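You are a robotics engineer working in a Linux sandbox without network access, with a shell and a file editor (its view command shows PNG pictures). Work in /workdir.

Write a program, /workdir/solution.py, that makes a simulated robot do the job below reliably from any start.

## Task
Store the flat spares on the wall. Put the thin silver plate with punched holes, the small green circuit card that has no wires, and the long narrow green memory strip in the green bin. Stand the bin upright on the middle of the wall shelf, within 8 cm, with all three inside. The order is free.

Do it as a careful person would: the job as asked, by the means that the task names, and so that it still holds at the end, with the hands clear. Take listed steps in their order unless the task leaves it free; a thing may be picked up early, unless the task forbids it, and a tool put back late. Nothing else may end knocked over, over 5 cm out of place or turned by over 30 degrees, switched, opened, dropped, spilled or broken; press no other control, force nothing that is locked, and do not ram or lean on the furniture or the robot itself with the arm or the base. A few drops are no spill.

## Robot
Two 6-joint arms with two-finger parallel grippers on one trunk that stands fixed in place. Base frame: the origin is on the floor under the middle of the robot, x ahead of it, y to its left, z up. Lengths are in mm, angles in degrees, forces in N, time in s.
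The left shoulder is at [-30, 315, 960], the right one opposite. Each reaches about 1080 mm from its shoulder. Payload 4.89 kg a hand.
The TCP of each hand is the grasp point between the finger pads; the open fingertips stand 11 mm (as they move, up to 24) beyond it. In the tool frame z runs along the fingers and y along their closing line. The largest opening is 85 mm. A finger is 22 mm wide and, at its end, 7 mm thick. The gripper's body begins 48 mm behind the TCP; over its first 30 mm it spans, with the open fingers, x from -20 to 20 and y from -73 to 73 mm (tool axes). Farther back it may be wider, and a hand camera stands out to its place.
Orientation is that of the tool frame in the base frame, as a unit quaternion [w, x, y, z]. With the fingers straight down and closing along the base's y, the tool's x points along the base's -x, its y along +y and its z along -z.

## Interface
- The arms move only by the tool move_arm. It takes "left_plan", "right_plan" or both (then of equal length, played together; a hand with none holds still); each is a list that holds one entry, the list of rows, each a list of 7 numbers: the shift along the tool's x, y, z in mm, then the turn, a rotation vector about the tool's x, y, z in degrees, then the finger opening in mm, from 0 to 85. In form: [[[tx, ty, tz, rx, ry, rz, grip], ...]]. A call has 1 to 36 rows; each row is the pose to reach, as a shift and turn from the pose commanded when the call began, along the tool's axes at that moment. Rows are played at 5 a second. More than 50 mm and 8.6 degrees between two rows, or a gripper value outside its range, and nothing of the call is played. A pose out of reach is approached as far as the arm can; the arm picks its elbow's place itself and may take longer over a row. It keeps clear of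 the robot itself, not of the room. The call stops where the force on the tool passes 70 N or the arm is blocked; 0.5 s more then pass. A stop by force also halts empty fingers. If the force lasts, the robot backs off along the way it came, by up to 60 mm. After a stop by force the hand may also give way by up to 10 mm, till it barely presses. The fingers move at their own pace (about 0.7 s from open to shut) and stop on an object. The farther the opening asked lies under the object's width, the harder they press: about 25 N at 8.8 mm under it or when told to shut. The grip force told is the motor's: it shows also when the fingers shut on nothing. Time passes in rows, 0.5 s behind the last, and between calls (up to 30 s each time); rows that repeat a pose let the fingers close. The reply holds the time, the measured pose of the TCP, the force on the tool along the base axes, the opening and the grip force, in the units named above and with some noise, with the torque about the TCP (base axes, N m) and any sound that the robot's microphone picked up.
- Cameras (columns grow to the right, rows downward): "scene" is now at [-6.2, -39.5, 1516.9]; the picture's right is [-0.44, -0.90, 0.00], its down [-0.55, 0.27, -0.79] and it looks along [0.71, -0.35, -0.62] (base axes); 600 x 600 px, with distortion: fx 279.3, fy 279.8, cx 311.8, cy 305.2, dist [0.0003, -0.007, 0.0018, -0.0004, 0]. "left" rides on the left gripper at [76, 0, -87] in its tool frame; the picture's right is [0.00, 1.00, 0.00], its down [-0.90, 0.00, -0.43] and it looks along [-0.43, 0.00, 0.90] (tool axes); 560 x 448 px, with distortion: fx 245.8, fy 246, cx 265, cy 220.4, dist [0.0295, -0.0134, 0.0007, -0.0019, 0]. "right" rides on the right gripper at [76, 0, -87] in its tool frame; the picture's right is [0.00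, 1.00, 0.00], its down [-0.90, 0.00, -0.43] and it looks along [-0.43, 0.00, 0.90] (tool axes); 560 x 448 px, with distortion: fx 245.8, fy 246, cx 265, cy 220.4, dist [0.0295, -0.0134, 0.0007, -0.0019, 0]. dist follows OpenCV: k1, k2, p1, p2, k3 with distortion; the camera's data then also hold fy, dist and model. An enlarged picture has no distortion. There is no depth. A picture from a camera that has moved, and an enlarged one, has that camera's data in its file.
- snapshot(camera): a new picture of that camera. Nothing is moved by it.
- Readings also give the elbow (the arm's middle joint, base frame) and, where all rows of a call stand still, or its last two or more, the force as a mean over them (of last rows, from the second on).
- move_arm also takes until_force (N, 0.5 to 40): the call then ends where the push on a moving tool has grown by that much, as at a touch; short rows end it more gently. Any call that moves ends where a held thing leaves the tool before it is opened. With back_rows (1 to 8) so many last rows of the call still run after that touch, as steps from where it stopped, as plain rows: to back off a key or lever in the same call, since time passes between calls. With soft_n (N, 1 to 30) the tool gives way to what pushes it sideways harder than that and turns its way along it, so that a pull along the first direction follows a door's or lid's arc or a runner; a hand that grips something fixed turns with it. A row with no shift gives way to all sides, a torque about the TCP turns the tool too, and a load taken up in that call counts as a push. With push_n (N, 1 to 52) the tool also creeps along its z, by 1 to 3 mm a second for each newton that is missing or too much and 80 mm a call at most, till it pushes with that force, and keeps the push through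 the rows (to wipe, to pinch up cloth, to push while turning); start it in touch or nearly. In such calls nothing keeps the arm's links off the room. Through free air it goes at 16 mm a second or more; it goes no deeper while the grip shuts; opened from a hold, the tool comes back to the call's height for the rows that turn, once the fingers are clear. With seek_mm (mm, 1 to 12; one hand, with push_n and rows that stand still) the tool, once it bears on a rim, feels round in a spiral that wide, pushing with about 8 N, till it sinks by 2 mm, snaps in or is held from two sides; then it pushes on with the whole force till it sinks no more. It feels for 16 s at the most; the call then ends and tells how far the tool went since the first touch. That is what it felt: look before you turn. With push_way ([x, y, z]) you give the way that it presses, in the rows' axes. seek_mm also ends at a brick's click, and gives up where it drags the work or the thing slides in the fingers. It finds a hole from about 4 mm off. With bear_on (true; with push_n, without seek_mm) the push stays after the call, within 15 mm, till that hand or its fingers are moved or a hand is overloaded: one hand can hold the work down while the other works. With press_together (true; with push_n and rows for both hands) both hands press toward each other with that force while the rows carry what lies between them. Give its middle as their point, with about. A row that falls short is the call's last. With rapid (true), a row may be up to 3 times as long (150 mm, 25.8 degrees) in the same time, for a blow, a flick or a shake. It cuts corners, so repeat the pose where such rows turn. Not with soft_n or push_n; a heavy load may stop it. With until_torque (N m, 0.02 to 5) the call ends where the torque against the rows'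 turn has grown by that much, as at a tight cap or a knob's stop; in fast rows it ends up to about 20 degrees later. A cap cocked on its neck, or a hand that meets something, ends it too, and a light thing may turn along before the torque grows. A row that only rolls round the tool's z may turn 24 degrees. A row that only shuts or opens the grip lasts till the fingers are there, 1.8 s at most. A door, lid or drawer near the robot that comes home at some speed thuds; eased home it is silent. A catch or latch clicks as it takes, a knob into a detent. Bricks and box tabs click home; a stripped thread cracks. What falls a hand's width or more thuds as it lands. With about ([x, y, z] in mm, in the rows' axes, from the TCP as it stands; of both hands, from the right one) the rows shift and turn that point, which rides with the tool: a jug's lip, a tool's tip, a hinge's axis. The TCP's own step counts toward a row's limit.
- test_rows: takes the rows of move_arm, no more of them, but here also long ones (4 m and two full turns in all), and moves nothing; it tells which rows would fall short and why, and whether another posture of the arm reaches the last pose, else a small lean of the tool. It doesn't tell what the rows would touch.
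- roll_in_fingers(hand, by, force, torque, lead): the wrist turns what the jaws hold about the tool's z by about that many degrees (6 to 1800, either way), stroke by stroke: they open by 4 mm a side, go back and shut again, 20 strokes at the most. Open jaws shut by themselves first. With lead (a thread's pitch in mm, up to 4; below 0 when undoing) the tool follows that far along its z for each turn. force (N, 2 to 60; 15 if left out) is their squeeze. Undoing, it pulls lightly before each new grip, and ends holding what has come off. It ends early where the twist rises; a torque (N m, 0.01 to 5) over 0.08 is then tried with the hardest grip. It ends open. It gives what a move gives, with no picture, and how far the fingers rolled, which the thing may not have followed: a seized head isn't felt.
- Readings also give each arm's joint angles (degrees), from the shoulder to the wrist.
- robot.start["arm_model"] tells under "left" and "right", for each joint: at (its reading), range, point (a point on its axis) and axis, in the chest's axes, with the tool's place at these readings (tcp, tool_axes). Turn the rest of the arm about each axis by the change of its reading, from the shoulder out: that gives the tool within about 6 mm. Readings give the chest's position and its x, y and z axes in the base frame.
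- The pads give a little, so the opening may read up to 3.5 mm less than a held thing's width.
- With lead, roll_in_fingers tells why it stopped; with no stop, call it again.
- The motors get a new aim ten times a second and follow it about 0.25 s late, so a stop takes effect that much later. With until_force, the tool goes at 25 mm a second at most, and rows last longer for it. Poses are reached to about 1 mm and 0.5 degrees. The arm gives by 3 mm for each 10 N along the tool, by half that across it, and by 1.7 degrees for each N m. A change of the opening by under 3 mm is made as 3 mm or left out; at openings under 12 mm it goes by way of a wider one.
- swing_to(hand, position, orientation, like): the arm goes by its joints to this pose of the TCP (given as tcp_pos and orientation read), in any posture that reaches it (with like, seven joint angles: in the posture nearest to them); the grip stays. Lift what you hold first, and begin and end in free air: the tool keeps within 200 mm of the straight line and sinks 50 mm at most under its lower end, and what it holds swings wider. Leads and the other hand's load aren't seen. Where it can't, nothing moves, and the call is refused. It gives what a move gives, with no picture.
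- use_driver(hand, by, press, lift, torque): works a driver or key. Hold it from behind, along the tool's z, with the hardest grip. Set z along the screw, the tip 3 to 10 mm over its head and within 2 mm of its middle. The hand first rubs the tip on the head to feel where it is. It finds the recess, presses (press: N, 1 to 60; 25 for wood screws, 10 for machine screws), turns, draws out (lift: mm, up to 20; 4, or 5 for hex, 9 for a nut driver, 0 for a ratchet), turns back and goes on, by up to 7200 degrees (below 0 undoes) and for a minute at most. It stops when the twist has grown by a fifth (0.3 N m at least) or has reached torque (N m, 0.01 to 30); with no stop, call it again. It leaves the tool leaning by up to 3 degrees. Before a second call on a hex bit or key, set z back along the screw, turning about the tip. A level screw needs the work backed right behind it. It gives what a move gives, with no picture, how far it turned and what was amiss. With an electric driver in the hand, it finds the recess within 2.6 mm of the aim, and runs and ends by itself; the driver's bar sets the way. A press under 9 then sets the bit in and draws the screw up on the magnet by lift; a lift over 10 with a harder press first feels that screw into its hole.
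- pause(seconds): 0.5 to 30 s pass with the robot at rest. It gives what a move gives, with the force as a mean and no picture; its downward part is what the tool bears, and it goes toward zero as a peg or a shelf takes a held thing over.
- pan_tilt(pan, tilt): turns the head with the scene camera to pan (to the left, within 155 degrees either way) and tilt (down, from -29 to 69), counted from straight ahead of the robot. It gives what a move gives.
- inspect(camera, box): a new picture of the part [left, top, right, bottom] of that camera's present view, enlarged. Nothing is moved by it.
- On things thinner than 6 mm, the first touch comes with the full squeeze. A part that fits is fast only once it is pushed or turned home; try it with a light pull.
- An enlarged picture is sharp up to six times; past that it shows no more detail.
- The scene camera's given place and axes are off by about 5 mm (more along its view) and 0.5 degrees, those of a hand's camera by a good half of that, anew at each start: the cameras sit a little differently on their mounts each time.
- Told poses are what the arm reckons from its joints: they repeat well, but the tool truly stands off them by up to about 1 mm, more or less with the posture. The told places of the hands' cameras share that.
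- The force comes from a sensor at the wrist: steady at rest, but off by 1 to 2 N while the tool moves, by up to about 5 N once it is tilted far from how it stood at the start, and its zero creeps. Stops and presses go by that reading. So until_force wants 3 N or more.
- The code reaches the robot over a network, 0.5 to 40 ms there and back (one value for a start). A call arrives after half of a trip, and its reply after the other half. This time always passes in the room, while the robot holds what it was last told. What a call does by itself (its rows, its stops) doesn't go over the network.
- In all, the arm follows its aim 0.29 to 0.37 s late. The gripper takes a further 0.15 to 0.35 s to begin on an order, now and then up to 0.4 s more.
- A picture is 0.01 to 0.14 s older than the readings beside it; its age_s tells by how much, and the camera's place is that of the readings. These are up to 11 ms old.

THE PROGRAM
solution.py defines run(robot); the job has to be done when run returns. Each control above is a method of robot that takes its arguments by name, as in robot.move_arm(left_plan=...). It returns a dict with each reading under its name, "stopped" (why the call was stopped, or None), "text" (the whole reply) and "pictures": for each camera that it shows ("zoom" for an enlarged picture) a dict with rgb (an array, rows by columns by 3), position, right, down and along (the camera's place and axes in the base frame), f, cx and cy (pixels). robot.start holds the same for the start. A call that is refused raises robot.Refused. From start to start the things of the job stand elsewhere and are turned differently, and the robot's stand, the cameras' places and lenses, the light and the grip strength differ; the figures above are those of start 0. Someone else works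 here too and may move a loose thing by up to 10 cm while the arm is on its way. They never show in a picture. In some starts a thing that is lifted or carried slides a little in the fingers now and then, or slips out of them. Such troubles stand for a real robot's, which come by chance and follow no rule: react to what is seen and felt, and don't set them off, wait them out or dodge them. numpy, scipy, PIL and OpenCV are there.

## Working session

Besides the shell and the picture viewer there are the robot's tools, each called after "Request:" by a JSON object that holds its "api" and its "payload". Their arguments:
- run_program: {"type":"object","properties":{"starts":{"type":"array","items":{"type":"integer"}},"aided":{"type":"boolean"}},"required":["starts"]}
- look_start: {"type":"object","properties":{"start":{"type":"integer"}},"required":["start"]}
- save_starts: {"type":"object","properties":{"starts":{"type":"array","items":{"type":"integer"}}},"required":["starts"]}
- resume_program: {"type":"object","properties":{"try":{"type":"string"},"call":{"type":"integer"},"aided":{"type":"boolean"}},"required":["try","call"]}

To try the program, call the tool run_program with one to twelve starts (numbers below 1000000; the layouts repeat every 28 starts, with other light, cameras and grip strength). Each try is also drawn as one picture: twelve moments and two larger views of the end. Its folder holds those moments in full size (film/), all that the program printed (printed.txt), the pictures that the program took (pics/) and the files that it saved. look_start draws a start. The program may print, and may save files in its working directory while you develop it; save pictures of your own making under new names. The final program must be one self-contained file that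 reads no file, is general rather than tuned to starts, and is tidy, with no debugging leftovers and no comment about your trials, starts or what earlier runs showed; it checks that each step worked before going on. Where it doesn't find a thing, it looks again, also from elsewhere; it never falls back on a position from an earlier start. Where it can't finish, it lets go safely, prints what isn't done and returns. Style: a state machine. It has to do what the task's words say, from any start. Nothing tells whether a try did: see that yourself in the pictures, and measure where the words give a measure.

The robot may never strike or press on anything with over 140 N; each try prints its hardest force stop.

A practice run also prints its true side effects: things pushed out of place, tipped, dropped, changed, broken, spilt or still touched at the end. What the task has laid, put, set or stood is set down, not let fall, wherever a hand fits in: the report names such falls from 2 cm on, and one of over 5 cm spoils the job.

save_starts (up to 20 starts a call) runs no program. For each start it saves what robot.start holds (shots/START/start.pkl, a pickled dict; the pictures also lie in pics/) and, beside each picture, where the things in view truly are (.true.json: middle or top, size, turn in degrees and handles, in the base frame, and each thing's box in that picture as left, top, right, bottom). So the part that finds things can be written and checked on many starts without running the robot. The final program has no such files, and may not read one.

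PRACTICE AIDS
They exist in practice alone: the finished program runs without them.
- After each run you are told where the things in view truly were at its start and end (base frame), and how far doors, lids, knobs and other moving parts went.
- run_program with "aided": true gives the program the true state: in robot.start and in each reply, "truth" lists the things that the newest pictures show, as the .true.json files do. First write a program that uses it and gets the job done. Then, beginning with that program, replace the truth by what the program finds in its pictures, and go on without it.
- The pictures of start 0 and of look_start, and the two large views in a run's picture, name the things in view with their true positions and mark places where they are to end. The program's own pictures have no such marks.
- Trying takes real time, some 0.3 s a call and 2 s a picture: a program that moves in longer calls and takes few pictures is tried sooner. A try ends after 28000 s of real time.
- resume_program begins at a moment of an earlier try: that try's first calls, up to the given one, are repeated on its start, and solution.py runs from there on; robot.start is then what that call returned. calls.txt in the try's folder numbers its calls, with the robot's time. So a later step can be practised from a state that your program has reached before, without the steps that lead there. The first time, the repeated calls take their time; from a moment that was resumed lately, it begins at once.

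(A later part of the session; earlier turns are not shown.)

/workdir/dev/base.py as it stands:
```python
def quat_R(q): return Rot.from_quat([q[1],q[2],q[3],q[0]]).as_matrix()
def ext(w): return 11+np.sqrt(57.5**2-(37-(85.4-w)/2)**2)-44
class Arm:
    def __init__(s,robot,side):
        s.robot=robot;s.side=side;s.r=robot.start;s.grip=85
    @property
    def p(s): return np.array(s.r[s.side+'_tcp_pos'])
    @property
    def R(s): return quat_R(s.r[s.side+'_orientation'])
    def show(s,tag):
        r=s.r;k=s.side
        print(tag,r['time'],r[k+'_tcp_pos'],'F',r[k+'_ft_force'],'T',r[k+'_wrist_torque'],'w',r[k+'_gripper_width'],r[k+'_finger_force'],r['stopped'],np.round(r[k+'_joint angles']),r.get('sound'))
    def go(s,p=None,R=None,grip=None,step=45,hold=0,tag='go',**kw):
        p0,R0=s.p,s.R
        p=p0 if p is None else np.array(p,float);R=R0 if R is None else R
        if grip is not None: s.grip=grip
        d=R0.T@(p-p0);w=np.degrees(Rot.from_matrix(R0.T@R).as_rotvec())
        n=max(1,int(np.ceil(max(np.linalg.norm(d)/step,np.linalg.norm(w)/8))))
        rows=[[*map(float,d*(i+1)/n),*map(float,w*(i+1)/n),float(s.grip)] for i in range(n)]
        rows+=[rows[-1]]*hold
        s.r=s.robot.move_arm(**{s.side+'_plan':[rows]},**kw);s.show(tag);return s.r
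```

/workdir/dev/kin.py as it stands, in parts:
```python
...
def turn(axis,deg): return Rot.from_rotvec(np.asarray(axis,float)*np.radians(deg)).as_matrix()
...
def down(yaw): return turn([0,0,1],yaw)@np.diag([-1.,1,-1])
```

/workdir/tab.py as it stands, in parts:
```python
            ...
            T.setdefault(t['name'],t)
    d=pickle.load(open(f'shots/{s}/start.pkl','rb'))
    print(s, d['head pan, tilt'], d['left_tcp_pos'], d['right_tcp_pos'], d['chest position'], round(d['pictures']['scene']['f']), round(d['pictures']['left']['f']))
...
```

View /workdir/pics/a.png

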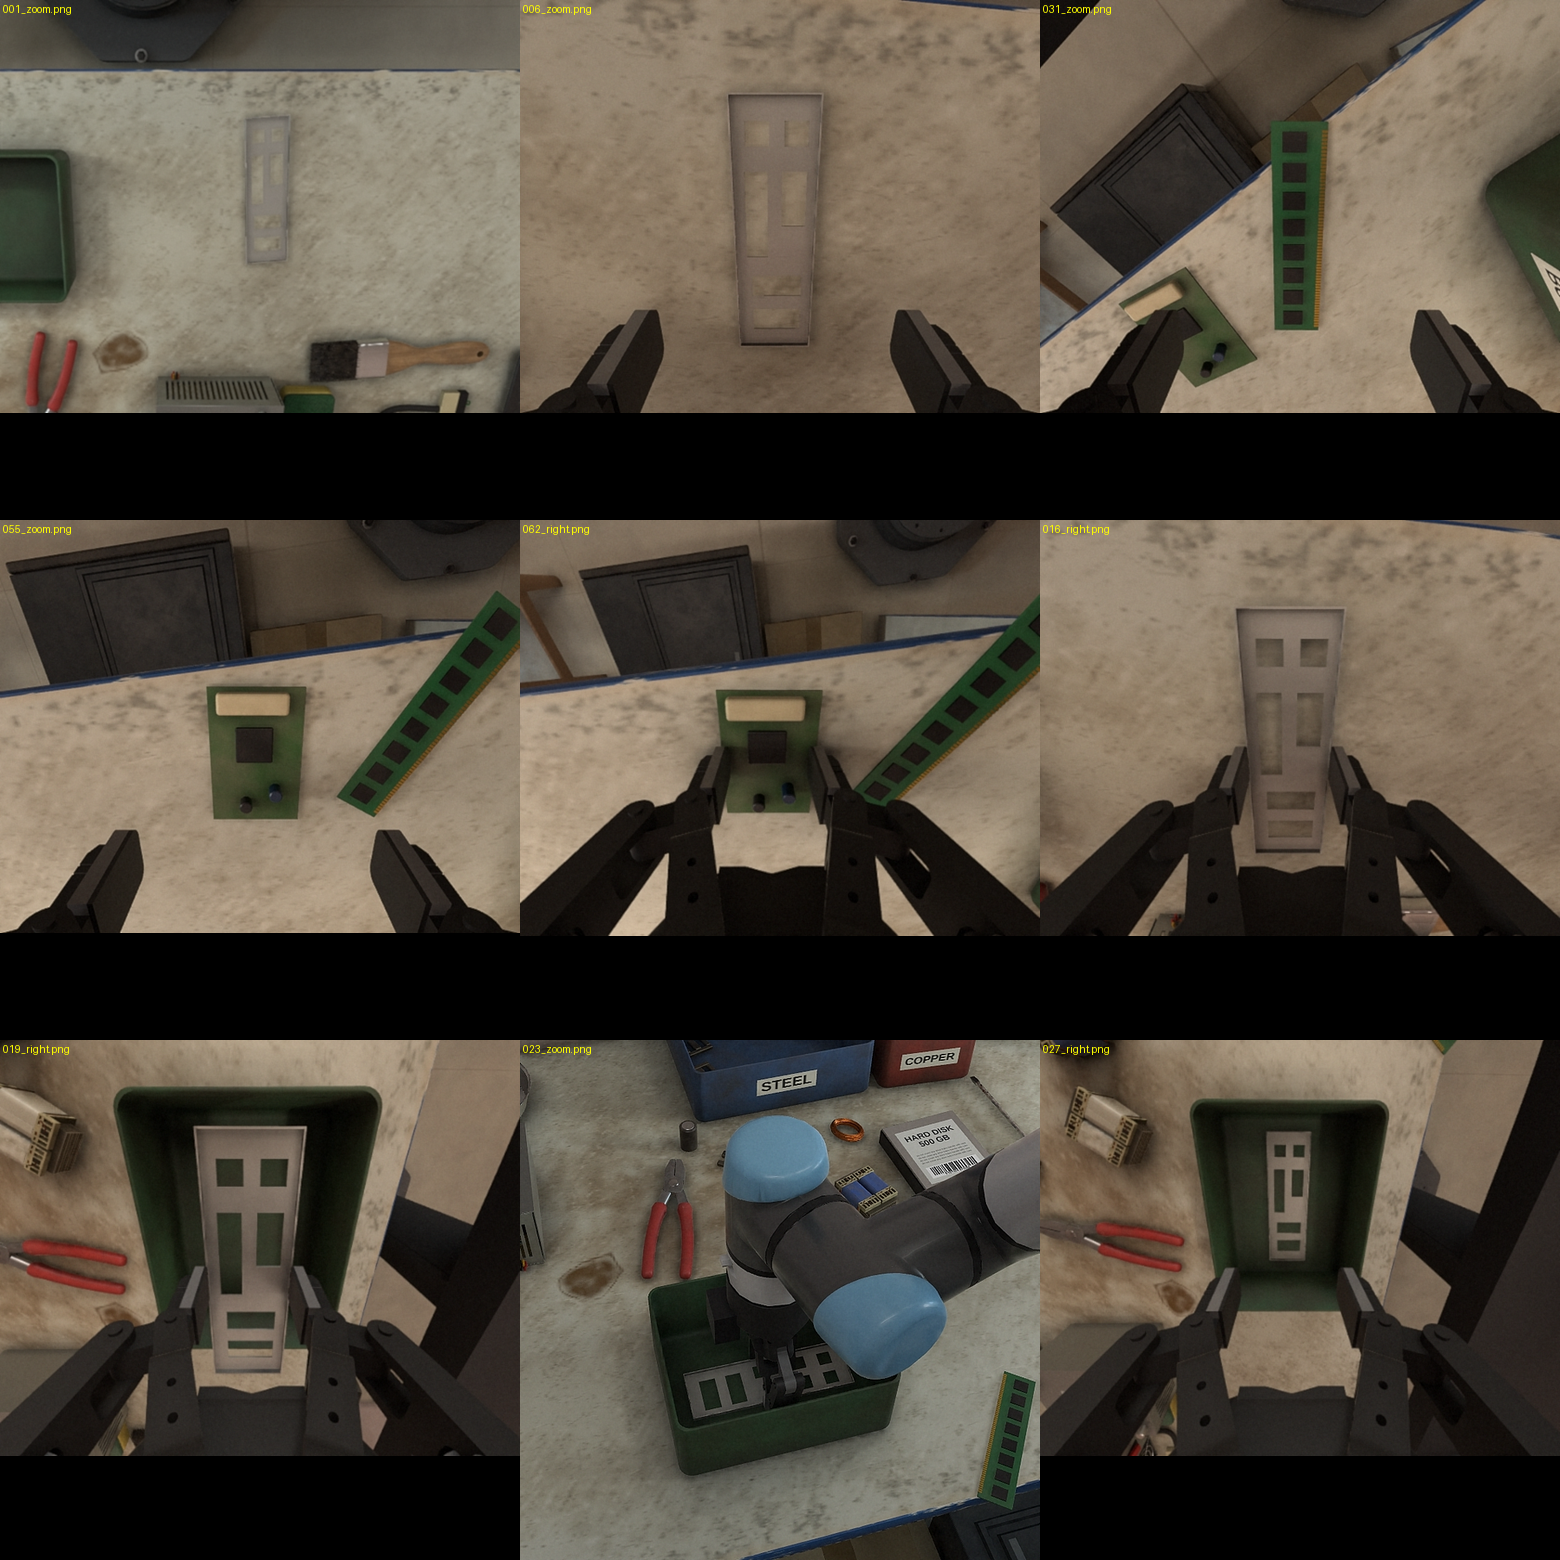

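```bash
cd /workdir; cat > dev/ex2.py <<'E'
def things(r):
    t=r['truth']; return {x['name']:x for x in (t['things'] if isinstance(t,dict) else t)}
def run(robot):
    T=things(robot.start)
    L=Arm(robot,'left');A=Arm(robot,'right')
    L.go([250,750,1370],down(60))
    show=A.show; A.show=lambda tag: show(tag) if tag!='go' else None
    for name,w in (('scrap card',55),('memory module',30)):
        t=T[name];c=np.array(t['centre']);R=down((t['yaw']+90)%180-90)
        A.go([c[0],c[1],900],R,w+10)
        A.go([c[0],c[1],760+ext(w+10)+6],R,w+10,hold=2)
        A.go([c[0],c[1],760+ext(w+10)-6],R,step=1,until_force=4,tag='touch')
        z0=A.p[2]-ext(A.r['right_gripper_width']);print('table',z0)
        for d,sq in ((-0.5,4),(0,4),(0.7,4),(1.5,4),(-0.5,9),(0,9),(0.7,9),(1.5,9),(0,6),(0,2)):
            A.go([c[0],c[1],800],R,w+10,hold=1)
            t=things(robot.snapshot(camera='right'))[name];c=np.array(t['centre']);R=down((t['yaw']+90)%180-90)
            print('---',name,d,sq,c,t['yaw'])
            A.go([c[0],c[1],z0+ext(w)-d+3],R,hold=2)
            A.go([c[0],c[1],z0+ext(w)-d],R,hold=1,tag='at')
            p=A.p
            A.go(None,None,w-sq,hold=2,tag='close')
            A.go(p+[0,0,12],step=6,hold=2,tag='lift')
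            A.go(p+[0,0,1.5],step=6,hold=1)
            A.go(None,None,w+10)
        A.go([c[0],c[1],950],R)
    b=np.array(T['board bin']['centre'])
    A.show=show
    A.go([400,-400,1150],down(0))
    q=list(A.r['right_joint angles']);q0=list(q)
    q[1]+=25;q[3]-=30;q[4]=q[1]+q[3]-180;q[5]=-90;q[6]+=170
    try:
        A.r=robot.swing_to(hand='right',position=[400,-400,1000],orientation=[0,0.707,0.707,0],like=q);A.show('swing');print(A.r['text'][-300:])
        A.go([280,-480,900],down(-90));robot.snapshot(camera='scene')
        A.go([260,-420,800],down(-90));print(A.r['text'][-400:])
        r=robot.test_rows(right_plan=[[[0,0,17,0,0,0,50],[0,-40,17,0,0,0,50],[0,-80,17,0,0,0,50]]]);print(r)
        A.go([400,-400,1000],down(-90))
        A.r=robot.swing_to(hand='right',position=[400,-400,1100],orientation=[0,0,1,0],like=q0);A.show('swing')
    except robot.Refused as e: print('refused',e)
    R=turn([0,1,0],-35)@down(0)
    g=np.array([b[0]-5,b[1]+99,845-18])
    A.go(g-R[:,2]*90+[0,0,60],R,30)
    A.go(g-R[:,2]*90,R,30)
    A.go(g,R,30,step=20)
    robot.snapshot(camera='right');robot.snapshot(camera='scene')
    A.go(None,None,0,hold=3,tag='close')
    A.go(g+[0,0,30],R,step=10,hold=5,tag='lift')
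    print(things(robot.snapshot(camera='right'))['board bin']);robot.snapshot(camera='scene')
    s=np.array(T['parts shelf']['top'])
    h=s+[-5,99,85-18]
    A.go(h+[-230,0,30],R,step=30,hold=2)
    print(things(robot.snapshot(camera='right'))['board bin']);robot.snapshot(camera='scene')
    A.go(h+[0,0,30],R,step=30,hold=2)
    print(things(robot.snapshot(camera='right'))['board bin']);robot.inspect(camera='scene',box=[160,60,420,260])
    A.go(h+[0,0,-10],R,step=2,until_force=6,tag='set')
    print(things(robot.snapshot(camera='right'))['board bin']);robot.inspect(camera='scene',box=[160,60,420,260])
    A.go(None,None,25,hold=2)
    A.go(A.p-R[:,2]*100,R,step=20)
    robot.snapshot(camera='right');robot.inspect(camera='scene',box=[160,60,420,260])
E
cat dev/kin.py dev/base.py dev/ex2.py > solution.py
```

```text
(no output)
```

Request:
{"api": "run_program", "payload": {"starts": [2], "aided": true}}

```text
start 2: the program ran to its end; ended at 259 s after 199 calls; force stops 0; side effects: none; picture: runs/004_start2/film.png
truly, at the start (base frame, mm): port plate middle [406.0, 2.0, 761.0], turned -120.0 degrees; board bin middle [380.0, -220.0, 802.0], turned 0.0 degrees; scrap card middle [454.0, -533.0, 766.0], turned -139.0 degrees; memory module middle [406.0, -666.0, 761.0], turned -13.0 degrees; parts shelf top [850.0, -230.0, 1198.0], turned -90.0 degrees
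truly, at the end (base frame, mm): port plate middle [406.0, 2.0, 761.0], turned -120.0 degrees; board bin middle [850.0, -230.0, 1240.0], turned 0.0 degrees; scrap card middle [423.0, -494.0, 766.0], turned -83.0 degrees; memory module middle [407.0, -664.0, 761.0], turned -14.0 degrees
ntre': [604.0, -178.0, 768.0], 'size': [173.0, 40.0, 16.0], 'yaw': -15.0, 'tilt': 1, 'foot_top_z': [758.0, 777.0], 'handles': [[567.0, -160.0, 767.0]]}], 'pictures': {}}
go 231.6 [399.9, -399.9, 999.9] F [0.0, -0.6, 0.6] T [0.06, -0.01, -0.02] w 40.0 0.0 None [-20. -23.   0. 129. 106.  90.  70.] None
swing 234.2 [400.4, -400.2, 1100.0] F [-0.3, -0.4, -0.1] T [0.03, -0.04, -0.03] w 40.0 0.1 None [-20. -25.   0. 116.  91.  90. -20.] None
go 236.5 [323.0, -120.7, 961.8] F [-0.6, -0.8, -0.4] T [0.09, -0.14, 0.07] w 30.0 0.1 None [ 43. -12.   0. 143. 158. 113.  38.] None
go 237.6 [323.5, -120.5, 900.8] F [-1.3, -0.7, -0.1] T [0.07, -0.16, 0.06] w 30.0 0.1 None [ 43.  -0.   0. 148. 176. 112.  37.] None
go 239.3 [375.2, -121.2, 826.7] F [-0.9, -0.5, 0.1] T [0.05, -0.13, 0.04] w 30.0 0.0 None [ 37.  20.   0. 147. 196. 110.  31.] None
close 241.5 [375.2, -121.1, 826.7] F [-0.4, -0.5, -0.1] T [0.19, -0.2, 0.04] w 2.8 36.5 None [ 37.  20.   0. 147. 197. 110.  31.] None
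lift 243.9 [374.6, -120.8, 856.9] F [-1.3, -1.6, -2.6] T [0.36, -0.23, 0.09] w 3.2 36.2 None [ 37.  13.   0. 146. 189. 110.  32.] None
{'name': 'board bin', 'centre': [379.0, -219.0, 832.0], 'size': [150.0, 200.0, 85.0], 'yaw': 0.0, 'tilt': 1, 'foot_top_z': [788.0, 876.0]}
go 248.5 [616.8, -129.8, 1294.3] F [-1.2, -0.8, -2.6] T [0.29, -0.21, 0.06] w 3.2 35.7 None [ 20.   3.   0.  80. 116. 101.  16.] None
{'name': 'board bin', 'centre': [622.0, -228.0, 1267.0], 'size': [150.0, 200.0, 85.0], 'yaw': 0.0, 'tilt': 0, 'foot_top_z': [1224.0, 1310.0]}
go 251.2 [845.2, -131.1, 1293.7] F [-1.2, -0.5, -2.4] T [0.26, -0.18, 0.04] w 3.2 36.9 None [ 13.  35.   0.  37. 106.  97.  11.] None
{'name': 'board bin', 'centre': [851.0, -230.0, 1266.0], 'size': [150.0, 200.0, 85.0], 'yaw': 0.0, 'tilt': 1, 'foot_top_z': [1222.0, 1310.0]}
set 255.3 [844.6, -130.9, 1267.0] F [-0.8, -0.3, 0.6] T [0.09, 0.08, 0.03] w 2.8 36.6 stopped in row 17 (right hand): the force on the tool changed by as much as was asked; the commanded pose now lies on the row's line, as far along as the tool got [ 13.  33.   0.  43. 110.  98.  11.] None
{'name': 'board bin', 'centre': [850.0, -230.0, 1241.0], 'size': [150.0, 200.0, 85.0], 'yaw': 0.0, 'tilt': 0, 'foot_top_z': [1198.0, 1283.0]}
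go 257.1 [844.6, -131.0, 1267.0] F [-0.8, -0.9, -0.3] T [0.11, -0.16, 0.06] w 24.8 0.0 None [ 13.  33.   0.  43. 110.  98.  11.] None
go 258.9 [787.1, -130.9, 1348.9] F [-0.8, -0.6, -0.3] T [0.07, -0.15, 0.03] w 24.8 0.0 None [ 14.  28.   0.  39. 101.  98.  12.] None
```

```bash
cd /workdir; sed -E 's/T \[[^]]*\] //; s/; the commanded pose.*\[/ [/' runs/004_start2/printed.txt | awk 'NR<=84{sub(/\[[^[]*\] None$/,"")}1' | cut -c1-330 | head -104
```

```text
go 4.3 [249.7, 749.6, 1370.6] F [-0.5, -0.2, 0.3] w 85.3 0.1 None 
touch 11.6 [454.3, -533.8, 779.0] F [-0.1, -0.3, 1.8] w 65.2 0.1 stopped in row 9 (right hand): the force on the tool changed by as much as was asked 
table 761.1803187731367
--- scrap card -0.5 4 [ 421. -494.  766.] -83.0
at 18.1 [420.6, -493.8, 782.3] F [-0.5, -0.4, 0.1] w 65.2 0.0 None 
close 19.8 [420.7, -493.8, 782.3] F [-0.3, -0.4, 0.1] w 51.2 0.1 None 
lift 21.4 [420.5, -493.6, 794.7] F [-0.2, -0.6, -0.7] w 51.2 0.0 None 
--- scrap card 0 4 [ 421. -494.  766.] -83.0
at 27.5 [420.9, -493.5, 781.7] F [-0.2, -0.4, 1.0] w 65.2 0.0 None 
close 29.2 [421.0, -493.6, 782.2] F [0.0, -0.4, 1.6] w 51.2 0.2 None 
lift 30.7 [420.7, -493.6, 793.2] F [-0.3, -0.3, 0.0] w 51.2 0.1 None 
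--- scrap card 0.7 4 [ 421. -494.  766.] -83.0
at 36.8 [421.0, -493.6, 781.1] F [-0.3, 0.0, 0.4] w 65.2 0.1 None 
close 38.5 [421.2, -493.6, 782.1] F [-0.1, -0.5, 3.1] w 51.2 0.2 None 
lift 40.0 [420.8, -494.2, 792.0] F [-0.1, -0.3, 0.3] w 51.2 0.1 None 
--- scrap card 1.5 4 [ 421. -494.  766.] -83.0
at 46.1 [421.6, -493.7, 780.1] F [-0.5, 0.1, 0.4] w 65.2 0.1 None 
close 48.5 [421.7, -493.8, 782.0] F [-0.5, 0.2, 5.9] w 51.2 0.4 None 
lift 50.0 [422.0, -493.9, 789.8] F [-0.5, -0.7, 0.3] w 51.2 0.0 None 
--- scrap card -0.5 9 [ 422. -494.  766.] -83.0
at 56.1 [421.8, -493.5, 782.1] F [0.2, -0.3, 0.8] w 65.2 0.0 None 
close 58.0 [421.9, -493.5, 783.0] F [0.0, -0.6, 3.7] w 46.1 0.1 None 
lift 59.5 [421.7, -493.6, 792.8] F [-0.4, -0.1, -0.3] w 46.1 0.1 None 
--- scrap card 0 9 [ 423. -494.  766.] -83.0
at 65.6 [423.5, -493.9, 781.8] F [0.3, -0.1, 0.3] w 65.2 0.1 None 
close 67.5 [423.6, -493.9, 783.0] F [-0.5, -0.3, 4.1] w 46.1 0.0 None 
lift 69.0 [423.3, -494.0, 792.2] F [0.0, -0.1, 0.1] w 46.1 0.0 None 
--- scrap card 0.7 9 [ 424. -494.  766.] -83.0
at 75.1 [424.2, -494.3, 780.5] F [0.1, -0.3, 0.5] w 65.2 0.2 None 
close 76.8 [424.5, -494.1, 782.9] F [-1.0, 0.3, 7.3] w 46.3 1.0 None 
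lift 78.2 [423.6, -494.0, 790.5] F [-0.5, -0.1, 0.5] w 46.1 0.0 None 
--- scrap card 1.5 9 [ 422. -494.  766.] -83.0
at 84.8 [421.3, -494.0, 780.1] F [0.0, -0.5, 0.8] w 65.2 0.0 None 
close 86.6 [421.5, -493.8, 782.8] F [-0.7, 0.2, 8.7] w 46.3 0.9 None 
lift 88.1 [421.3, -494.8, 789.4] F [-0.1, -0.5, 0.2] w 46.1 0.0 None 
--- scrap card 0 6 [ 423. -494.  766.] -83.0
at 94.6 [422.5, -493.6, 781.2] F [0.0, -0.5, 1.2] w 65.2 0.0 None 
close 96.3 [422.7, -493.8, 782.2] F [-0.5, 0.7, 4.1] w 49.1 0.0 None 
lift 97.8 [422.8, -493.6, 792.3] F [0.0, -0.2, 0.2] w 49.1 0.1 None 
--- scrap card 0 2 [ 423. -494.  766.] -83.0
at 104.1 [422.6, -494.0, 781.3] F [-0.2, -0.2, 0.5] w 65.2 0.1 None 
close 105.8 [422.7, -494.0, 781.5] F [-0.2, -0.3, 0.9] w 53.2 0.6 None 
lift 107.3 [422.8, -493.9, 793.3] F [-0.7, -0.2, 0.2] w 53.2 0.1 None 
touch 117.5 [406.6, -666.8, 782.4] F [-0.4, -0.2, 1.3] w 40.0 0.1 stopped in row 8 (right hand): the force on the tool changed by as much as was asked 
table 759.7065533478129
--- memory module -0.5 4 [ 406. -666.  761.] -13.0
at 121.0 [406.3, -666.3, 784.5] F [-0.6, -0.5, 0.5] w 40.0 0.1 None 
close 123.1 [406.3, -666.2, 785.0] F [-0.6, 0.3, 2.1] w 26.0 0.1 None 
lift 124.6 [406.3, -666.1, 795.9] F [-0.8, 0.2, 0.4] w 26.0 0.1 None 
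--- memory module 0 4 [ 406. -666.  761.] -13.0
at 130.7 [406.4, -665.5, 783.5] F [0.0, -0.6, 0.6] w 40.0 0.1 None 
close 132.2 [406.6, -665.8, 784.9] F [-0.7, -0.3, 4.4] w 26.0 0.1 None 
lift 133.7 [406.6, -665.7, 793.6] F [-0.7, -0.3, 0.1] w 26.0 0.1 None 
--- memory module 0.7 4 [ 406. -666.  761.] -13.0
at 139.7 [405.7, -665.6, 782.9] F [-0.4, -0.5, 0.4] w 40.0 0.1 None 
close 145.8 [406.2, -666.4, 784.6] F [-0.9, 0.2, 5.5] w 26.0 0.0 None 
lift 147.3 [405.3, -665.1, 793.2] F [-0.1, -0.1, 0.1] w 26.0 0.0 None 
--- memory module 1.5 4 [ 407. -666.  761.] -13.0
at 153.4 [407.3, -665.9, 782.5] F [0.0, 0.0, 3.0] w 40.0 0.6 None 
close 159.5 [407.1, -666.1, 784.6] F [-0.6, 0.0, 7.2] w 26.0 0.6 None 
lift 161.0 [407.1, -665.9, 792.1] F [0.0, -0.1, 0.4] w 26.0 0.1 None 
--- memory module -0.5 9 [ 407. -666.  761.] -13.0
at 167.1 [407.6, -666.0, 784.0] F [-0.3, -0.3, 0.5] w 40.0 0.1 None 
close 168.8 [407.0, -665.8, 785.2] F [-0.6, 0.1, 4.6] w 21.1 0.3 None 
lift 170.2 [407.8, -665.8, 794.7] F [-0.7, 0.0, 0.5] w 21.1 0.0 None 
--- memory module 0 9 [ 407. -665.  761.] -14.0
at 176.5 [406.6, -665.7, 783.5] F [-0.1, -0.4, 0.6] w 40.0 0.1 None 
close 178.2 [406.8, -665.8, 785.1] F [-0.4, -0.3, 5.4] w 21.1 0.8 None 
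lift 179.7 [406.1, -664.6, 794.2] F [-0.5, 0.0, 0.2] w 20.9 0.0 None 
--- memory module 0.7 9 [ 408. -663.  761.] -14.0
at 186.0 [407.0, -663.3, 782.5] F [-0.6, 0.0, 1.3] w 40.0 0.0 None 
close 187.9 [407.4, -663.3, 784.9] F [-1.3, -0.1, 6.9] w 21.1 0.2 None 
lift 189.4 [407.3, -663.5, 792.4] F [0.1, -0.5, 0.5] w 21.1 0.1 None 
--- memory module 1.5 9 [ 408. -663.  761.] -14.0
at 195.5 [408.2, -662.6, 782.5] F [0.0, -0.2, 4.0] w 40.0 0.2 None 
close 197.6 [408.3, -662.7, 785.2] F [-1.3, 0.2, 9.3] w 21.1 0.0 None 
lift 199.0 [408.5, -662.6, 790.7] F [-0.3, 0.2, 0.1] w 21.1 0.0 None 
--- memory module 0 6 [ 408. -664.  761.] -14.0
at 205.2 [408.1, -663.6, 782.6] F [-0.2, -0.2, 0.6] w 40.0 0.0 None 
close 207.1 [408.5, -664.1, 784.9] F [-0.9, 0.0, 6.3] w 23.9 0.2 None 
lift 208.6 [407.8, -662.8, 792.9] F [-0.5, -0.5, 0.4] w 23.9 0.1 None 
--- memory module 0 2 [ 407. -664.  761.] -14.0
at 214.7 [407.0, -663.8, 783.6] F [-0.4, -0.6, 0.9] w 40.0 0.0 None 
close 216.2 [407.2, -664.0, 784.3] F [-0.6, -0.4, 3.2] w 28.0 0.5 None 
lift 217.7 [407.0, -663.4, 794.8] F [-0.1, -0.5, 0.4] w 28.0 0.1 None [-54.  14.   0. 135. 149.  90. -39.] None
go 224.6 [400.6, -400.2, 1150.1] F [-0.5, -0.3, 0.4] w 40.0 0.1 None [-20. -24.   0. 108.  83.  90. -20.] None
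swing 227.3 [399.8, -399.8, 999.5] F [0.2, -0.7, 1.0] w 40.0 0.0 None [-20. -23.   0. 129. 106.  90.  70.] None
.09, 0.02, -0.01]
right_gripper_width: 40.0
right_finger_force: 0.0
right_joint angles: [-19.9, -22.6, 0.0, 129.0, 106.3, 89.9, 70.3]
right_elbow: [-90.9, -357.9, 1352.2]
chest position: [-0.0, -0.2, 960.0]
chest axes: [[1.0, 0.0, 0.0], [0.0, 1.0, 0.0], [0.0, 0.0, 1.0]]
head pan, tilt: [-18.4, 41.5]
go 228.8 [280.7, -480.3, 900.4] F [0.1, -0.3, 0.4] w 40.0 0.1 None [-52. -42.   0. 152. 110.  90.  38.] None
go 229.9 [271.3, -456.5, 858.8] F [-0.3, -0.3, 1.0] w 40.0 0.1 None [-48. -41.   0. 158. 117.  90.  42.] None
 158.5, 117.3, 90.5, 41.8]
right_elbow: [-124.0, -207.1, 1278.9]
right hand out of reach, approached as far as the arm can: row 2 (row 2: the arm would meet the robot's body; short by 30.0 mm and 0.0 degrees)
right joints allow a turn about the tool's z of: [130.0, 0.0]
chest position: [-0.0, -0.2, 960.0]
chest axes: [[1.0, 0.0, 0.0], [0.0, 1.0, 0.0], [0.0, 0.0, 1.0]]
head pan, tilt: [-18.4, 41.5]
```

```bash
cd /workdir; cat > dev/ex3.py <<'E'
def things(r):
    t=r['truth']; return {x['name']:x for x in (t['things'] if isinstance(t,dict) else t)}
def run(robot):
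    T=things(robot.start)
    L=Arm(robot,'left');A=Arm(robot,'right')
    L.go([250,750,1370],down(60))
    def show(tag):
        r=A.r
        if tag!='go': print('  ',tag,r['right_tcp_pos'],r['right_ft_force'],'w',r['right_gripper_width'],r['right_finger_force'],(r['stopped'] or '')[:60])
    A.show=show
    for name,w in (('memory module',30),('scrap card',55)):
        t=T[name];c=np.array(t['centre']);R=down((t['yaw']+90)%180-90)
        A.go([c[0],c[1],900],R,w+10)
        for lean,push,g in ((0,4,0),(0,15,w-9),(0,35,w-9),(0,35,0),(10,4,w-6),(25,4,w-6),(45,4,w-6),(45,15,w-9)):
            A.go([c[0],c[1],815],R,w+6,hold=1)
            t=things(robot.snapshot(camera='right'))[name];c=np.array(t['centre']);yaw=(t['yaw']+90)%180-90
            R=turn([0,0,1],yaw)@turn([0,1,0],lean)@down(0)
            print('---',name,lean,push,g,c,t['yaw'])
            tip=lambda z:np.array([c[0],c[1],z+11*np.sin(np.radians(lean))])-R[:,2]*ext(w+6)
            A.go(tip(790),R)
            A.go(tip(765),R,hold=2)
            A.go(tip(752),R,step=1,until_force=4,tag='touch');print('   tip z',A.p[2]-tip(0)[2])
            p=A.p;way=[float(v) for v in R.T@[0,0,-1]]
            A.go(None,None,hold=4,push_n=push,push_way=way,tag='push')
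            A.go(None,None,g,hold=2,push_n=push,push_way=way,tag='close')
            if push==35 or lean==45: robot.inspect(camera='right',box=[185,170,345,300])
            A.go(A.p+[0,0,12+push*.3],step=6,hold=2,tag='lift')
            A.go(p+[0,0,3],step=6,hold=1)
            A.go(None,None,w+6)
        A.go([c[0],c[1],850],down(yaw),65)
    t=things(robot.snapshot(camera='right'))[name];c=np.array(t['centre']);print(t)
    yaw=t['yaw'];u=np.array([np.cos(np.radians(yaw)),np.sin(np.radians(yaw)),0]);R=down((yaw+90)%180-90)
    for sg in (1,-1):
        p=c+sg*u*31;p[2]=760+3+ext(44)
        A.go(p+[0,0,25],R,62);A.go(p,R,hold=1)
        A.go(None,None,33,hold=2,tag='close')
        A.go(p+[0,0,15],step=6,hold=2,tag='lift')
        print(things(robot.snapshot(camera='right'))[name])
        A.go(p,step=6,hold=1);A.go(None,None,62);A.go(p+[0,0,25])
    A.go([400,-400,940],down(0))
    try:
        A.r=robot.swing_to(hand='right',position=[380,-400,930],orientation=[0,0.707,0.707,0],like=[-20,10,0,115,-55,-90,-110]);print(A.r['right_joint angles'],A.r['time'])
        A.go([280,-480,900],down(-90));robot.snapshot(camera='scene')
        A.go([260,-420,800],down(-90));print(A.r['text'][-400:])
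        r=robot.test_rows(right_plan=[[[0,0,17,0,0,0,50],[0,-40,17,0,0,0,50],[0,-80,17,0,0,0,50]]]);print({k:v for k,v in r.items() if k!='truth'})
    except robot.Refused as e: print('refused',e)
E
cat dev/kin.py dev/base.py dev/ex3.py > solution.py
```

```text
(no output)
```

Request:
{"api": "run_program", "payload": {"starts": [2], "aided": true}}

```text
start 2: the program ran to its end; ended at 267 s after 196 calls; force stops 0; side effects: none; picture: runs/005_start2/film.png
truly, at the start (base frame, mm): port plate middle [406.0, 2.0, 761.0], turned -120.0 degrees; board bin middle [380.0, -220.0, 802.0], turned 0.0 degrees; scrap card middle [454.0, -533.0, 766.0], turned -139.0 degrees; memory module middle [406.0, -666.0, 761.0], turned -13.0 degrees; parts shelf top [850.0, -230.0, 1198.0], turned -90.0 degrees
truly, at the end (base frame, mm): port plate middle [406.0, 2.0, 761.0], turned -120.0 degrees; board bin middle [380.0, -220.0, 802.0], turned 0.0 degrees; scrap card middle [457.0, -542.0, 766.0], turned -140.0 degrees; memory module middle [405.0, -674.0, 761.0], turned -13.0 degrees; parts shelf top [850.0, -230.0, 1198.0], turned -90.0 degrees; choke core middle [565.0, -392.0, 778.0], turned -70.0 degrees; copper coil middle [565.0, -379.0, 778.0], turned -70.0 degrees; copper coil middle [552.0, -310.0, 778.0], turned -125.0 degrees; copper coil middle [573.0, -402.0, 778.0], turned -70.0 degrees; choke core middle [556.0, -297.0, 778.0], turned -125.0 degrees; copper coil middle [566.0, -289.0, 778.0], turned -125.0 degrees; steel yoke middle [594.0, -381.0, 778.0], turned -70.0 degrees; hard disk middle [600.0, -505.0, 773.0], turned -84.0 degrees; flat screwdriver middle [633.0, -620.0, 772.0], turned 5.0 degrees; pliers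 middle [604.0, -178.0, 768.0], turned -15.0 degrees; core offcut middle [665.0, -350.0, 763.0], turned 70.0 degrees
the tool changed
   tip z 759.8429417090166
   push [463.7, -533.1, 781.5] [-0.9, -0.3, 3.7] w 61.6 0.4 
   close [464.1, -532.5, 782.9] [0.9, -0.7, 4.1] w 54.7 18.1 
   lift [463.2, -532.2, 794.5] [-0.8, -0.1, 0.4] w 54.7 18.3 
--- scrap card 45 4 49 [ 457. -539.  766.] -139.0
   touch [467.3, -530.0, 781.1] [-1.1, 0.4, 1.9] w 61.6 0.1 stopped in row 8 (right hand): the force on the tool changed
   tip z 759.9738601756784
   push [467.4, -530.0, 781.0] [-1.5, 0.1, 4.5] w 61.6 0.2 
   close [467.3, -529.5, 782.2] [0.0, 1.0, 3.7] w 54.7 20.4 
   lift [467.3, -530.3, 794.1] [-1.0, 1.0, 0.1] w 54.7 19.3 
--- scrap card 45 15 46 [ 456. -540.  766.] -139.0
   touch [466.1, -530.7, 780.9] [-0.5, 0.3, 1.5] w 61.6 0.3 stopped in row 9 (right hand): the force on the tool changed
   tip z 759.7738601756784
   push [467.0, -531.2, 780.9] [-2.3, -0.7, 14.2] w 62.0 1.3 
   close [468.2, -530.4, 782.0] [1.3, 0.5, 12.5] w 54.7 31.7 
   lift [466.0, -530.9, 794.2] [-1.3, 0.6, 0.3] w 54.7 31.9 
{'name': 'scrap card', 'centre': [455.0, -541.0, 766.0], 'size': [85.0, 55.0, 13.0], 'yaw': -139.0, 'tilt': 0, 'foot_top_z': [760.0, 773.0]}
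   close [431.2, -560.6, 785.3] [-0.7, 0.0, 1.0] w 33.6 0.0 
   lift [431.5, -561.6, 800.1] [-0.8, -0.8, 0.5] w 33.6 0.0 
{'name': 'scrap card', 'centre': [455.0, -541.0, 766.0], 'size': [85.0, 55.0, 13.0], 'yaw': -139.0, 'tilt': 0, 'foot_top_z': [760.0, 773.0]}
   close [478.2, -521.0, 785.0] [-0.2, 0.0, 1.0] w 40.0 24.7 
   lift [477.8, -520.7, 800.4] [-0.4, -0.8, 0.1] w 40.0 24.2 
{'name': 'scrap card', 'centre': [455.0, -542.0, 782.0], 'size': [85.0, 55.0, 13.0], 'yaw': -140.0, 'tilt': 0, 'foot_top_z': [775.0, 788.0]}
[-21.0, 8.0, 0.0, 114.2, -57.7, -90.1, -111.1] 264.3
, -0.2, 0.2]
right_wrist_torque: [-0.01, -0.04, -0.01]
right_gripper_width: 62.0
right_finger_force: 0.1
right_joint angles: [-41.8, 7.2, 0.0, 142.8, -30.2, -90.3, -131.9]
right_elbow: [103.9, -450.0, 1382.0]
right joints allow a turn about the tool's z of: [280.0, -10.0]
chest position: [0.1, 0.1, 960.1]
chest axes: [[1.0, 0.0, 0.0], [0.0, 1.0, 0.0], [0.0, 0.0, 1.0]]
head pan, tilt: [-18.4, 41.5]
{'stopped': None, 'text': "right hand would fall short: row 2, 3 (row 2: the arm would meet the robot's body; short by 23.0 mm and 0.0 degrees; no clear posture reaches the last pose from here)", 'right hand would fall short': "row 2, 3 (row 2: the arm would meet the robot's body; short by 23.0 mm and 0.0 degrees; no clear posture reaches the last pose from here)", 'pictures': {}}
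```

```bash
cd /workdir; grep -vE '^ +(touch|push)' runs/005_start2/printed.txt | cut -c1-200 | head -66
```

```text
go 4.3 [249.7, 749.6, 1370.6] F [-0.5, -0.2, 0.3] T [0.03, -0.08, -0.01] w 85.3 0.1 None [-81.  -8.   0.  62.  54.  90. -21.] None
--- memory module 0 4 0 [ 406. -666.  761.] -13.0
   tip z 759.6309693870368
   close [406.6, -666.4, 786.1] [-0.8, 0.6, 3.5] w 0.0 31.4 
   lift [406.5, -666.3, 796.8] [-0.4, 0.1, 0.6] w 0.0 32.8 stopped in row 3 (right hand): the held thing left the tool;
--- memory module 0 15 21 [ 406. -667.  761.] -13.0
   tip z 759.8309693870368
   close [406.5, -668.0, 784.8] [-1.3, 1.9, 15.5] w 21.1 3.2 
   lift [405.8, -666.7, 796.0] [-0.3, -0.8, 0.6] w 20.9 0.0 stopped in row 4 (right hand): the held thing left the tool;
--- memory module 0 35 21 [ 406. -668.  761.] -13.0
   tip z 759.7309693870368
   close [406.8, -668.6, 784.5] [-1.7, 4.3, 36.4] w 20.9 6.4 
   lift [406.1, -667.4, 792.8] [0.0, -0.2, -0.2] w 19.2 0.0 stopped in row 5 (right hand): the held thing left the tool;
--- memory module 0 35 0 [ 406. -668.  761.] -13.0
   tip z 759.6309693870368
   close [407.2, -669.2, 785.7] [0.6, 3.3, 33.9] w 5.6 6.8 
   lift [405.9, -668.5, 794.7] [-0.4, 0.0, 0.0] w 0.0 9.9 stopped in row 6 (right hand): the held thing left the tool;
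--- memory module 10 4 24 [ 406. -669.  761.] -13.0
   tip z 759.8728290682404
   close [410.5, -670.0, 785.1] [0.1, -0.2, 3.9] w 28.8 16.2 
   lift [409.4, -670.5, 797.4] [0.4, -0.5, 0.9] w 28.8 16.4 
--- memory module 25 4 24 [ 407. -669.  761.] -13.0
   tip z 759.7529262582332
   close [416.9, -671.7, 786.1] [0.6, 0.4, 4.5] w 29.3 16.9 
   lift [416.9, -671.6, 798.3] [0.7, -0.1, 0.4] w 29.3 16.7 
--- memory module 45 4 24 [ 406. -669.  761.] -13.0
   tip z 759.938846747003
   close [422.5, -672.5, 784.5] [0.6, -0.1, 4.8] w 29.5 18.4 
   lift [422.2, -672.4, 797.5] [1.9, -0.2, 0.2] w 29.5 18.2 
--- memory module 45 15 21 [ 406. -669.  761.] -13.0
   tip z 760.138846747003
   close [423.5, -672.8, 785.1] [2.2, 2.4, 15.3] w 23.2 8.3 
   lift [421.3, -672.8, 796.5] [1.5, -0.3, 0.8] w 21.1 0.0 stopped in row 4 (right hand): the held thing left the tool;
--- scrap card 0 4 0 [ 454. -533.  766.] -139.0
   tip z 760.0231265398539
   close [454.0, -533.3, 785.6] [0.8, -0.1, 3.3] w 22.0 40.5 
   lift [453.4, -532.9, 797.3] [-0.4, 0.2, 0.0] w 22.0 39.7 
--- scrap card 0 15 46 [ 456. -533.  766.] -139.0
   tip z 759.723126539854
   close [457.0, -532.7, 782.5] [-0.8, 0.8, 14.6] w 46.8 4.5 
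   lift [455.8, -532.8, 793.3] [-0.8, -0.1, 0.3] w 46.1 0.0 stopped in row 4 (right hand): the held thing left the tool;
--- scrap card 0 35 46 [ 456. -534.  766.] -139.0
   tip z 759.823126539854
   close [457.7, -535.3, 781.7] [-1.7, 2.3, 35.7] w 49.6 15.7 
   lift [456.3, -534.6, 790.8] [0.2, -0.3, 0.4] w 46.1 0.0 stopped in row 5 (right hand): the held thing left the tool;
--- scrap card 0 35 0 [ 458. -536.  766.] -139.0
   tip z 760.0231265398539
   close [459.2, -536.0, 785.0] [-6.5, 4.4, 45.9] w 22.0 21.5 
   lift [458.3, -535.7, 792.0] [-0.6, 0.4, 0.4] w 22.0 39.8 
--- scrap card 10 4 49 [ 458. -538.  766.] -139.0
   tip z 759.7997787094815
   close [460.4, -535.1, 781.9] [-1.4, -0.1, 4.3] w 54.7 18.3 
   lift [460.8, -535.2, 794.2] [-0.1, -0.6, 0.2] w 54.7 17.6 
--- scrap card 25 4 49 [ 457. -538.  766.] -139.0
   tip z 759.8429417090166
   close [464.1, -532.5, 782.9] [0.9, -0.7, 4.1] w 54.7 18.1 
   lift [463.2, -532.2, 794.5] [-0.8, -0.1, 0.4] w 54.7 18.3 
--- scrap card 45 4 49 [ 457. -539.  766.] -139.0
   tip z 759.9738601756784
   close [467.3, -529.5, 782.2] [0.0, 1.0, 3.7] w 54.7 20.4 
   lift [467.3, -530.3, 794.1] [-1.0, 1.0, 0.1] w 54.7 19.3 
--- scrap card 45 15 46 [ 456. -540.  766.] -139.0
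   tip z 759.7738601756784
   close [468.2, -530.4, 782.0] [1.3, 0.5, 12.5] w 54.7 31.7 
   lift [466.0, -530.9, 794.2] [-1.3, 0.6, 0.3] w 54.7 31.9 
{'name': 'scrap card', 'centre': [455.0, -541.0, 766.0], 'size': [85.0, 55.0, 13.0], 'yaw': -139.0, 'tilt': 0, 'foot_top_z': [760.0, 773.0]}
```

```bash
cd /workdir; cat > dev/vis0.py <<'E'
import numpy as np, cv2, pickle, json
def project(pic,P):
    d=P-pic['position'];z=d@pic['along'];zz=np.maximum(z,1e-3)
    x,y=d@pic['right']/zz,d@pic['down']/zz
    k1,k2,p1,p2,k3=pic.get('dist',[0]*5);r2=np.minimum(x*x+y*y,3);g=1+r2*(k1+r2*(k2+r2*k3))
    u=pic['cx']+pic['f']*(x*g+2*p1*x*y+p2*(r2+2*x*x));v=pic['cy']+pic.get('fy',pic['f'])*(y*g+p1*(r2+2*y*y)+2*p2*x*y)
    return np.stack([u,v],-1)
def ortho(pic,z,x0,x1,y0,y1,res):
    X,Y=np.meshgrid(np.arange(x0,x1,res),np.arange(y0,y1,res),indexing='ij')
    uv=project(pic,np.stack([X,Y,np.full(X.shape,z)],-1)).astype(np.float32)
    return cv2.remap(pic['rgb'],uv[...,0],uv[...,1],cv2.INTER_LINEAR)
def load(f):
    p={k:(np.array(v) if isinstance(v,list) else v) for k,v in json.load(open(f+'.json')).items()};p['rgb']=cv2.imread(f+'.png')[...,::-1].copy();return p
if __name__=='__main__':
    rows=[]
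    for s,c,box in ((1,'left',(250,700,-700,600)),(5,'right',(250,700,-700,600)),(0,'left',(500,950,-800,500)),(None,None,(250,700,-700,600))):
        pic=pickle.load(open(f'shots/{s}/start.pkl','rb'))['pictures'][c] if s is not None else load('runs/003_start1/pics/001_zoom')
        o=ortho(pic,761,*box,2.2)
        l=np.log(cv2.GaussianBlur(o.astype(np.float32),(0,0),1)+4)
        g=l[...,1]-(l[...,0]+l[...,2])/2; b=l[...,2]-l[...,1]
        m=o.sum(2)>250
        f=lambda a,k:np.repeat(np.clip(128+k*(a-np.median(a[m])),0,255).astype(np.uint8)[...,None],3,2)
        rows.append(np.hstack([o,f(g,300),f(b,700)]))
    cv2.imwrite('pics/b.png',np.vstack(rows)[...,::-1])
E
python3 dev/vis0.py
```

```text
(no output)
```

View /workdir/pics/b.png

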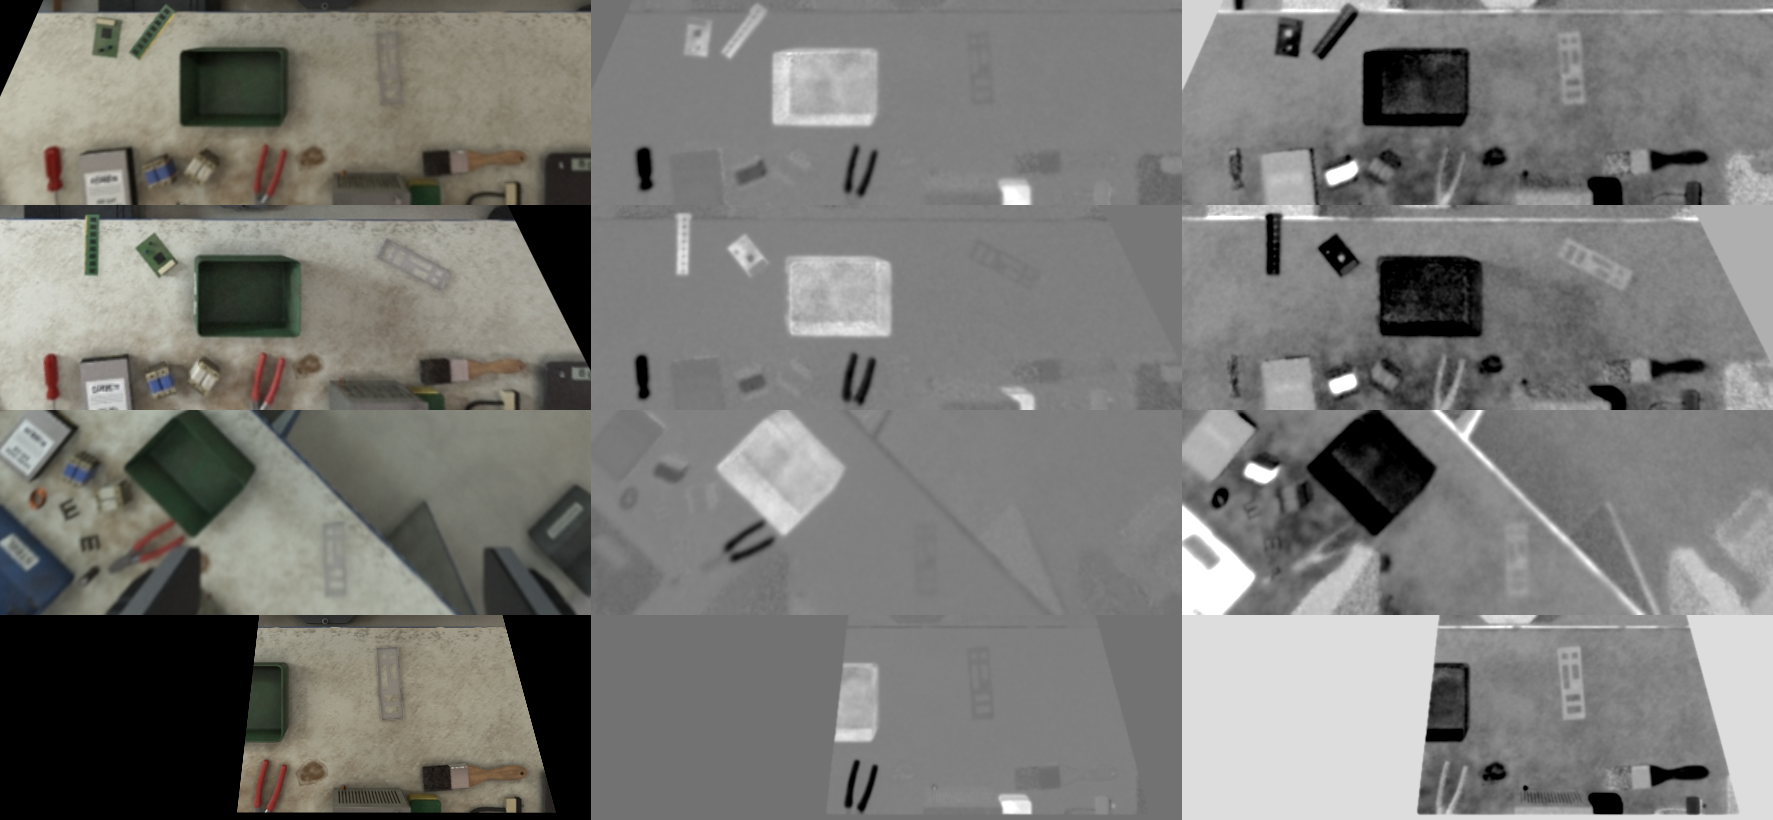

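```bash
cd /workdir; cat > dev/pat.py <<'E'
import sys; sys.path.insert(0,'dev')
from vis0 import *
rows=[]
for f,c,yaw in (('006_zoom',(401,150,760.5),4),('031_zoom',(323,-369,761.3),143),('055_zoom',(334,-469,761.6),-7)):
    pic=load('runs/003_start1/pics/'+f);a=np.radians(yaw)
    V,U=np.meshgrid(np.arange(-35,35,.2),np.arange(-90,90,.2),indexing='ij')
    P=np.array(c)+U[...,None]*[np.cos(a),np.sin(a),0]+V[...,None]*[-np.sin(a),np.cos(a),0]
    uv=project(pic,P).astype(np.float32);o=cv2.remap(pic['rgb'],uv[...,0],uv[...,1],cv2.INTER_CUBIC)
    if f[:3]=='006':
        l=np.log(cv2.GaussianBlur(o.astype(np.float32),(0,0),2)+4);g=l[...,1]-(l[...,0]+l[...,2])/2
        o=np.repeat(np.clip(128-1500*(g-np.median(g)),0,255).astype(np.uint8)[...,None],3,2).copy()
    for u in range(-80,90,10):
        cv2.line(o,((u+90)*5,0),((u+90)*5,12),(255,0,0));cv2.putText(o,str(u),((u+90)*5-10,25),0,.4,(255,0,0))
        for v in range(-30,35,10): cv2.circle(o,((u+90)*5,(v+35)*5),1,(255,0,0),-1)
    for v in range(-30,35,10): cv2.putText(o,str(v),(0,(v+35)*5+4),0,.4,(255,0,0))
    rows.append(o)
cv2.imwrite('pics/b.png',np.vstack(rows)[...,::-1])
E
python3 dev/pat.py
```

```text
(no output)
```

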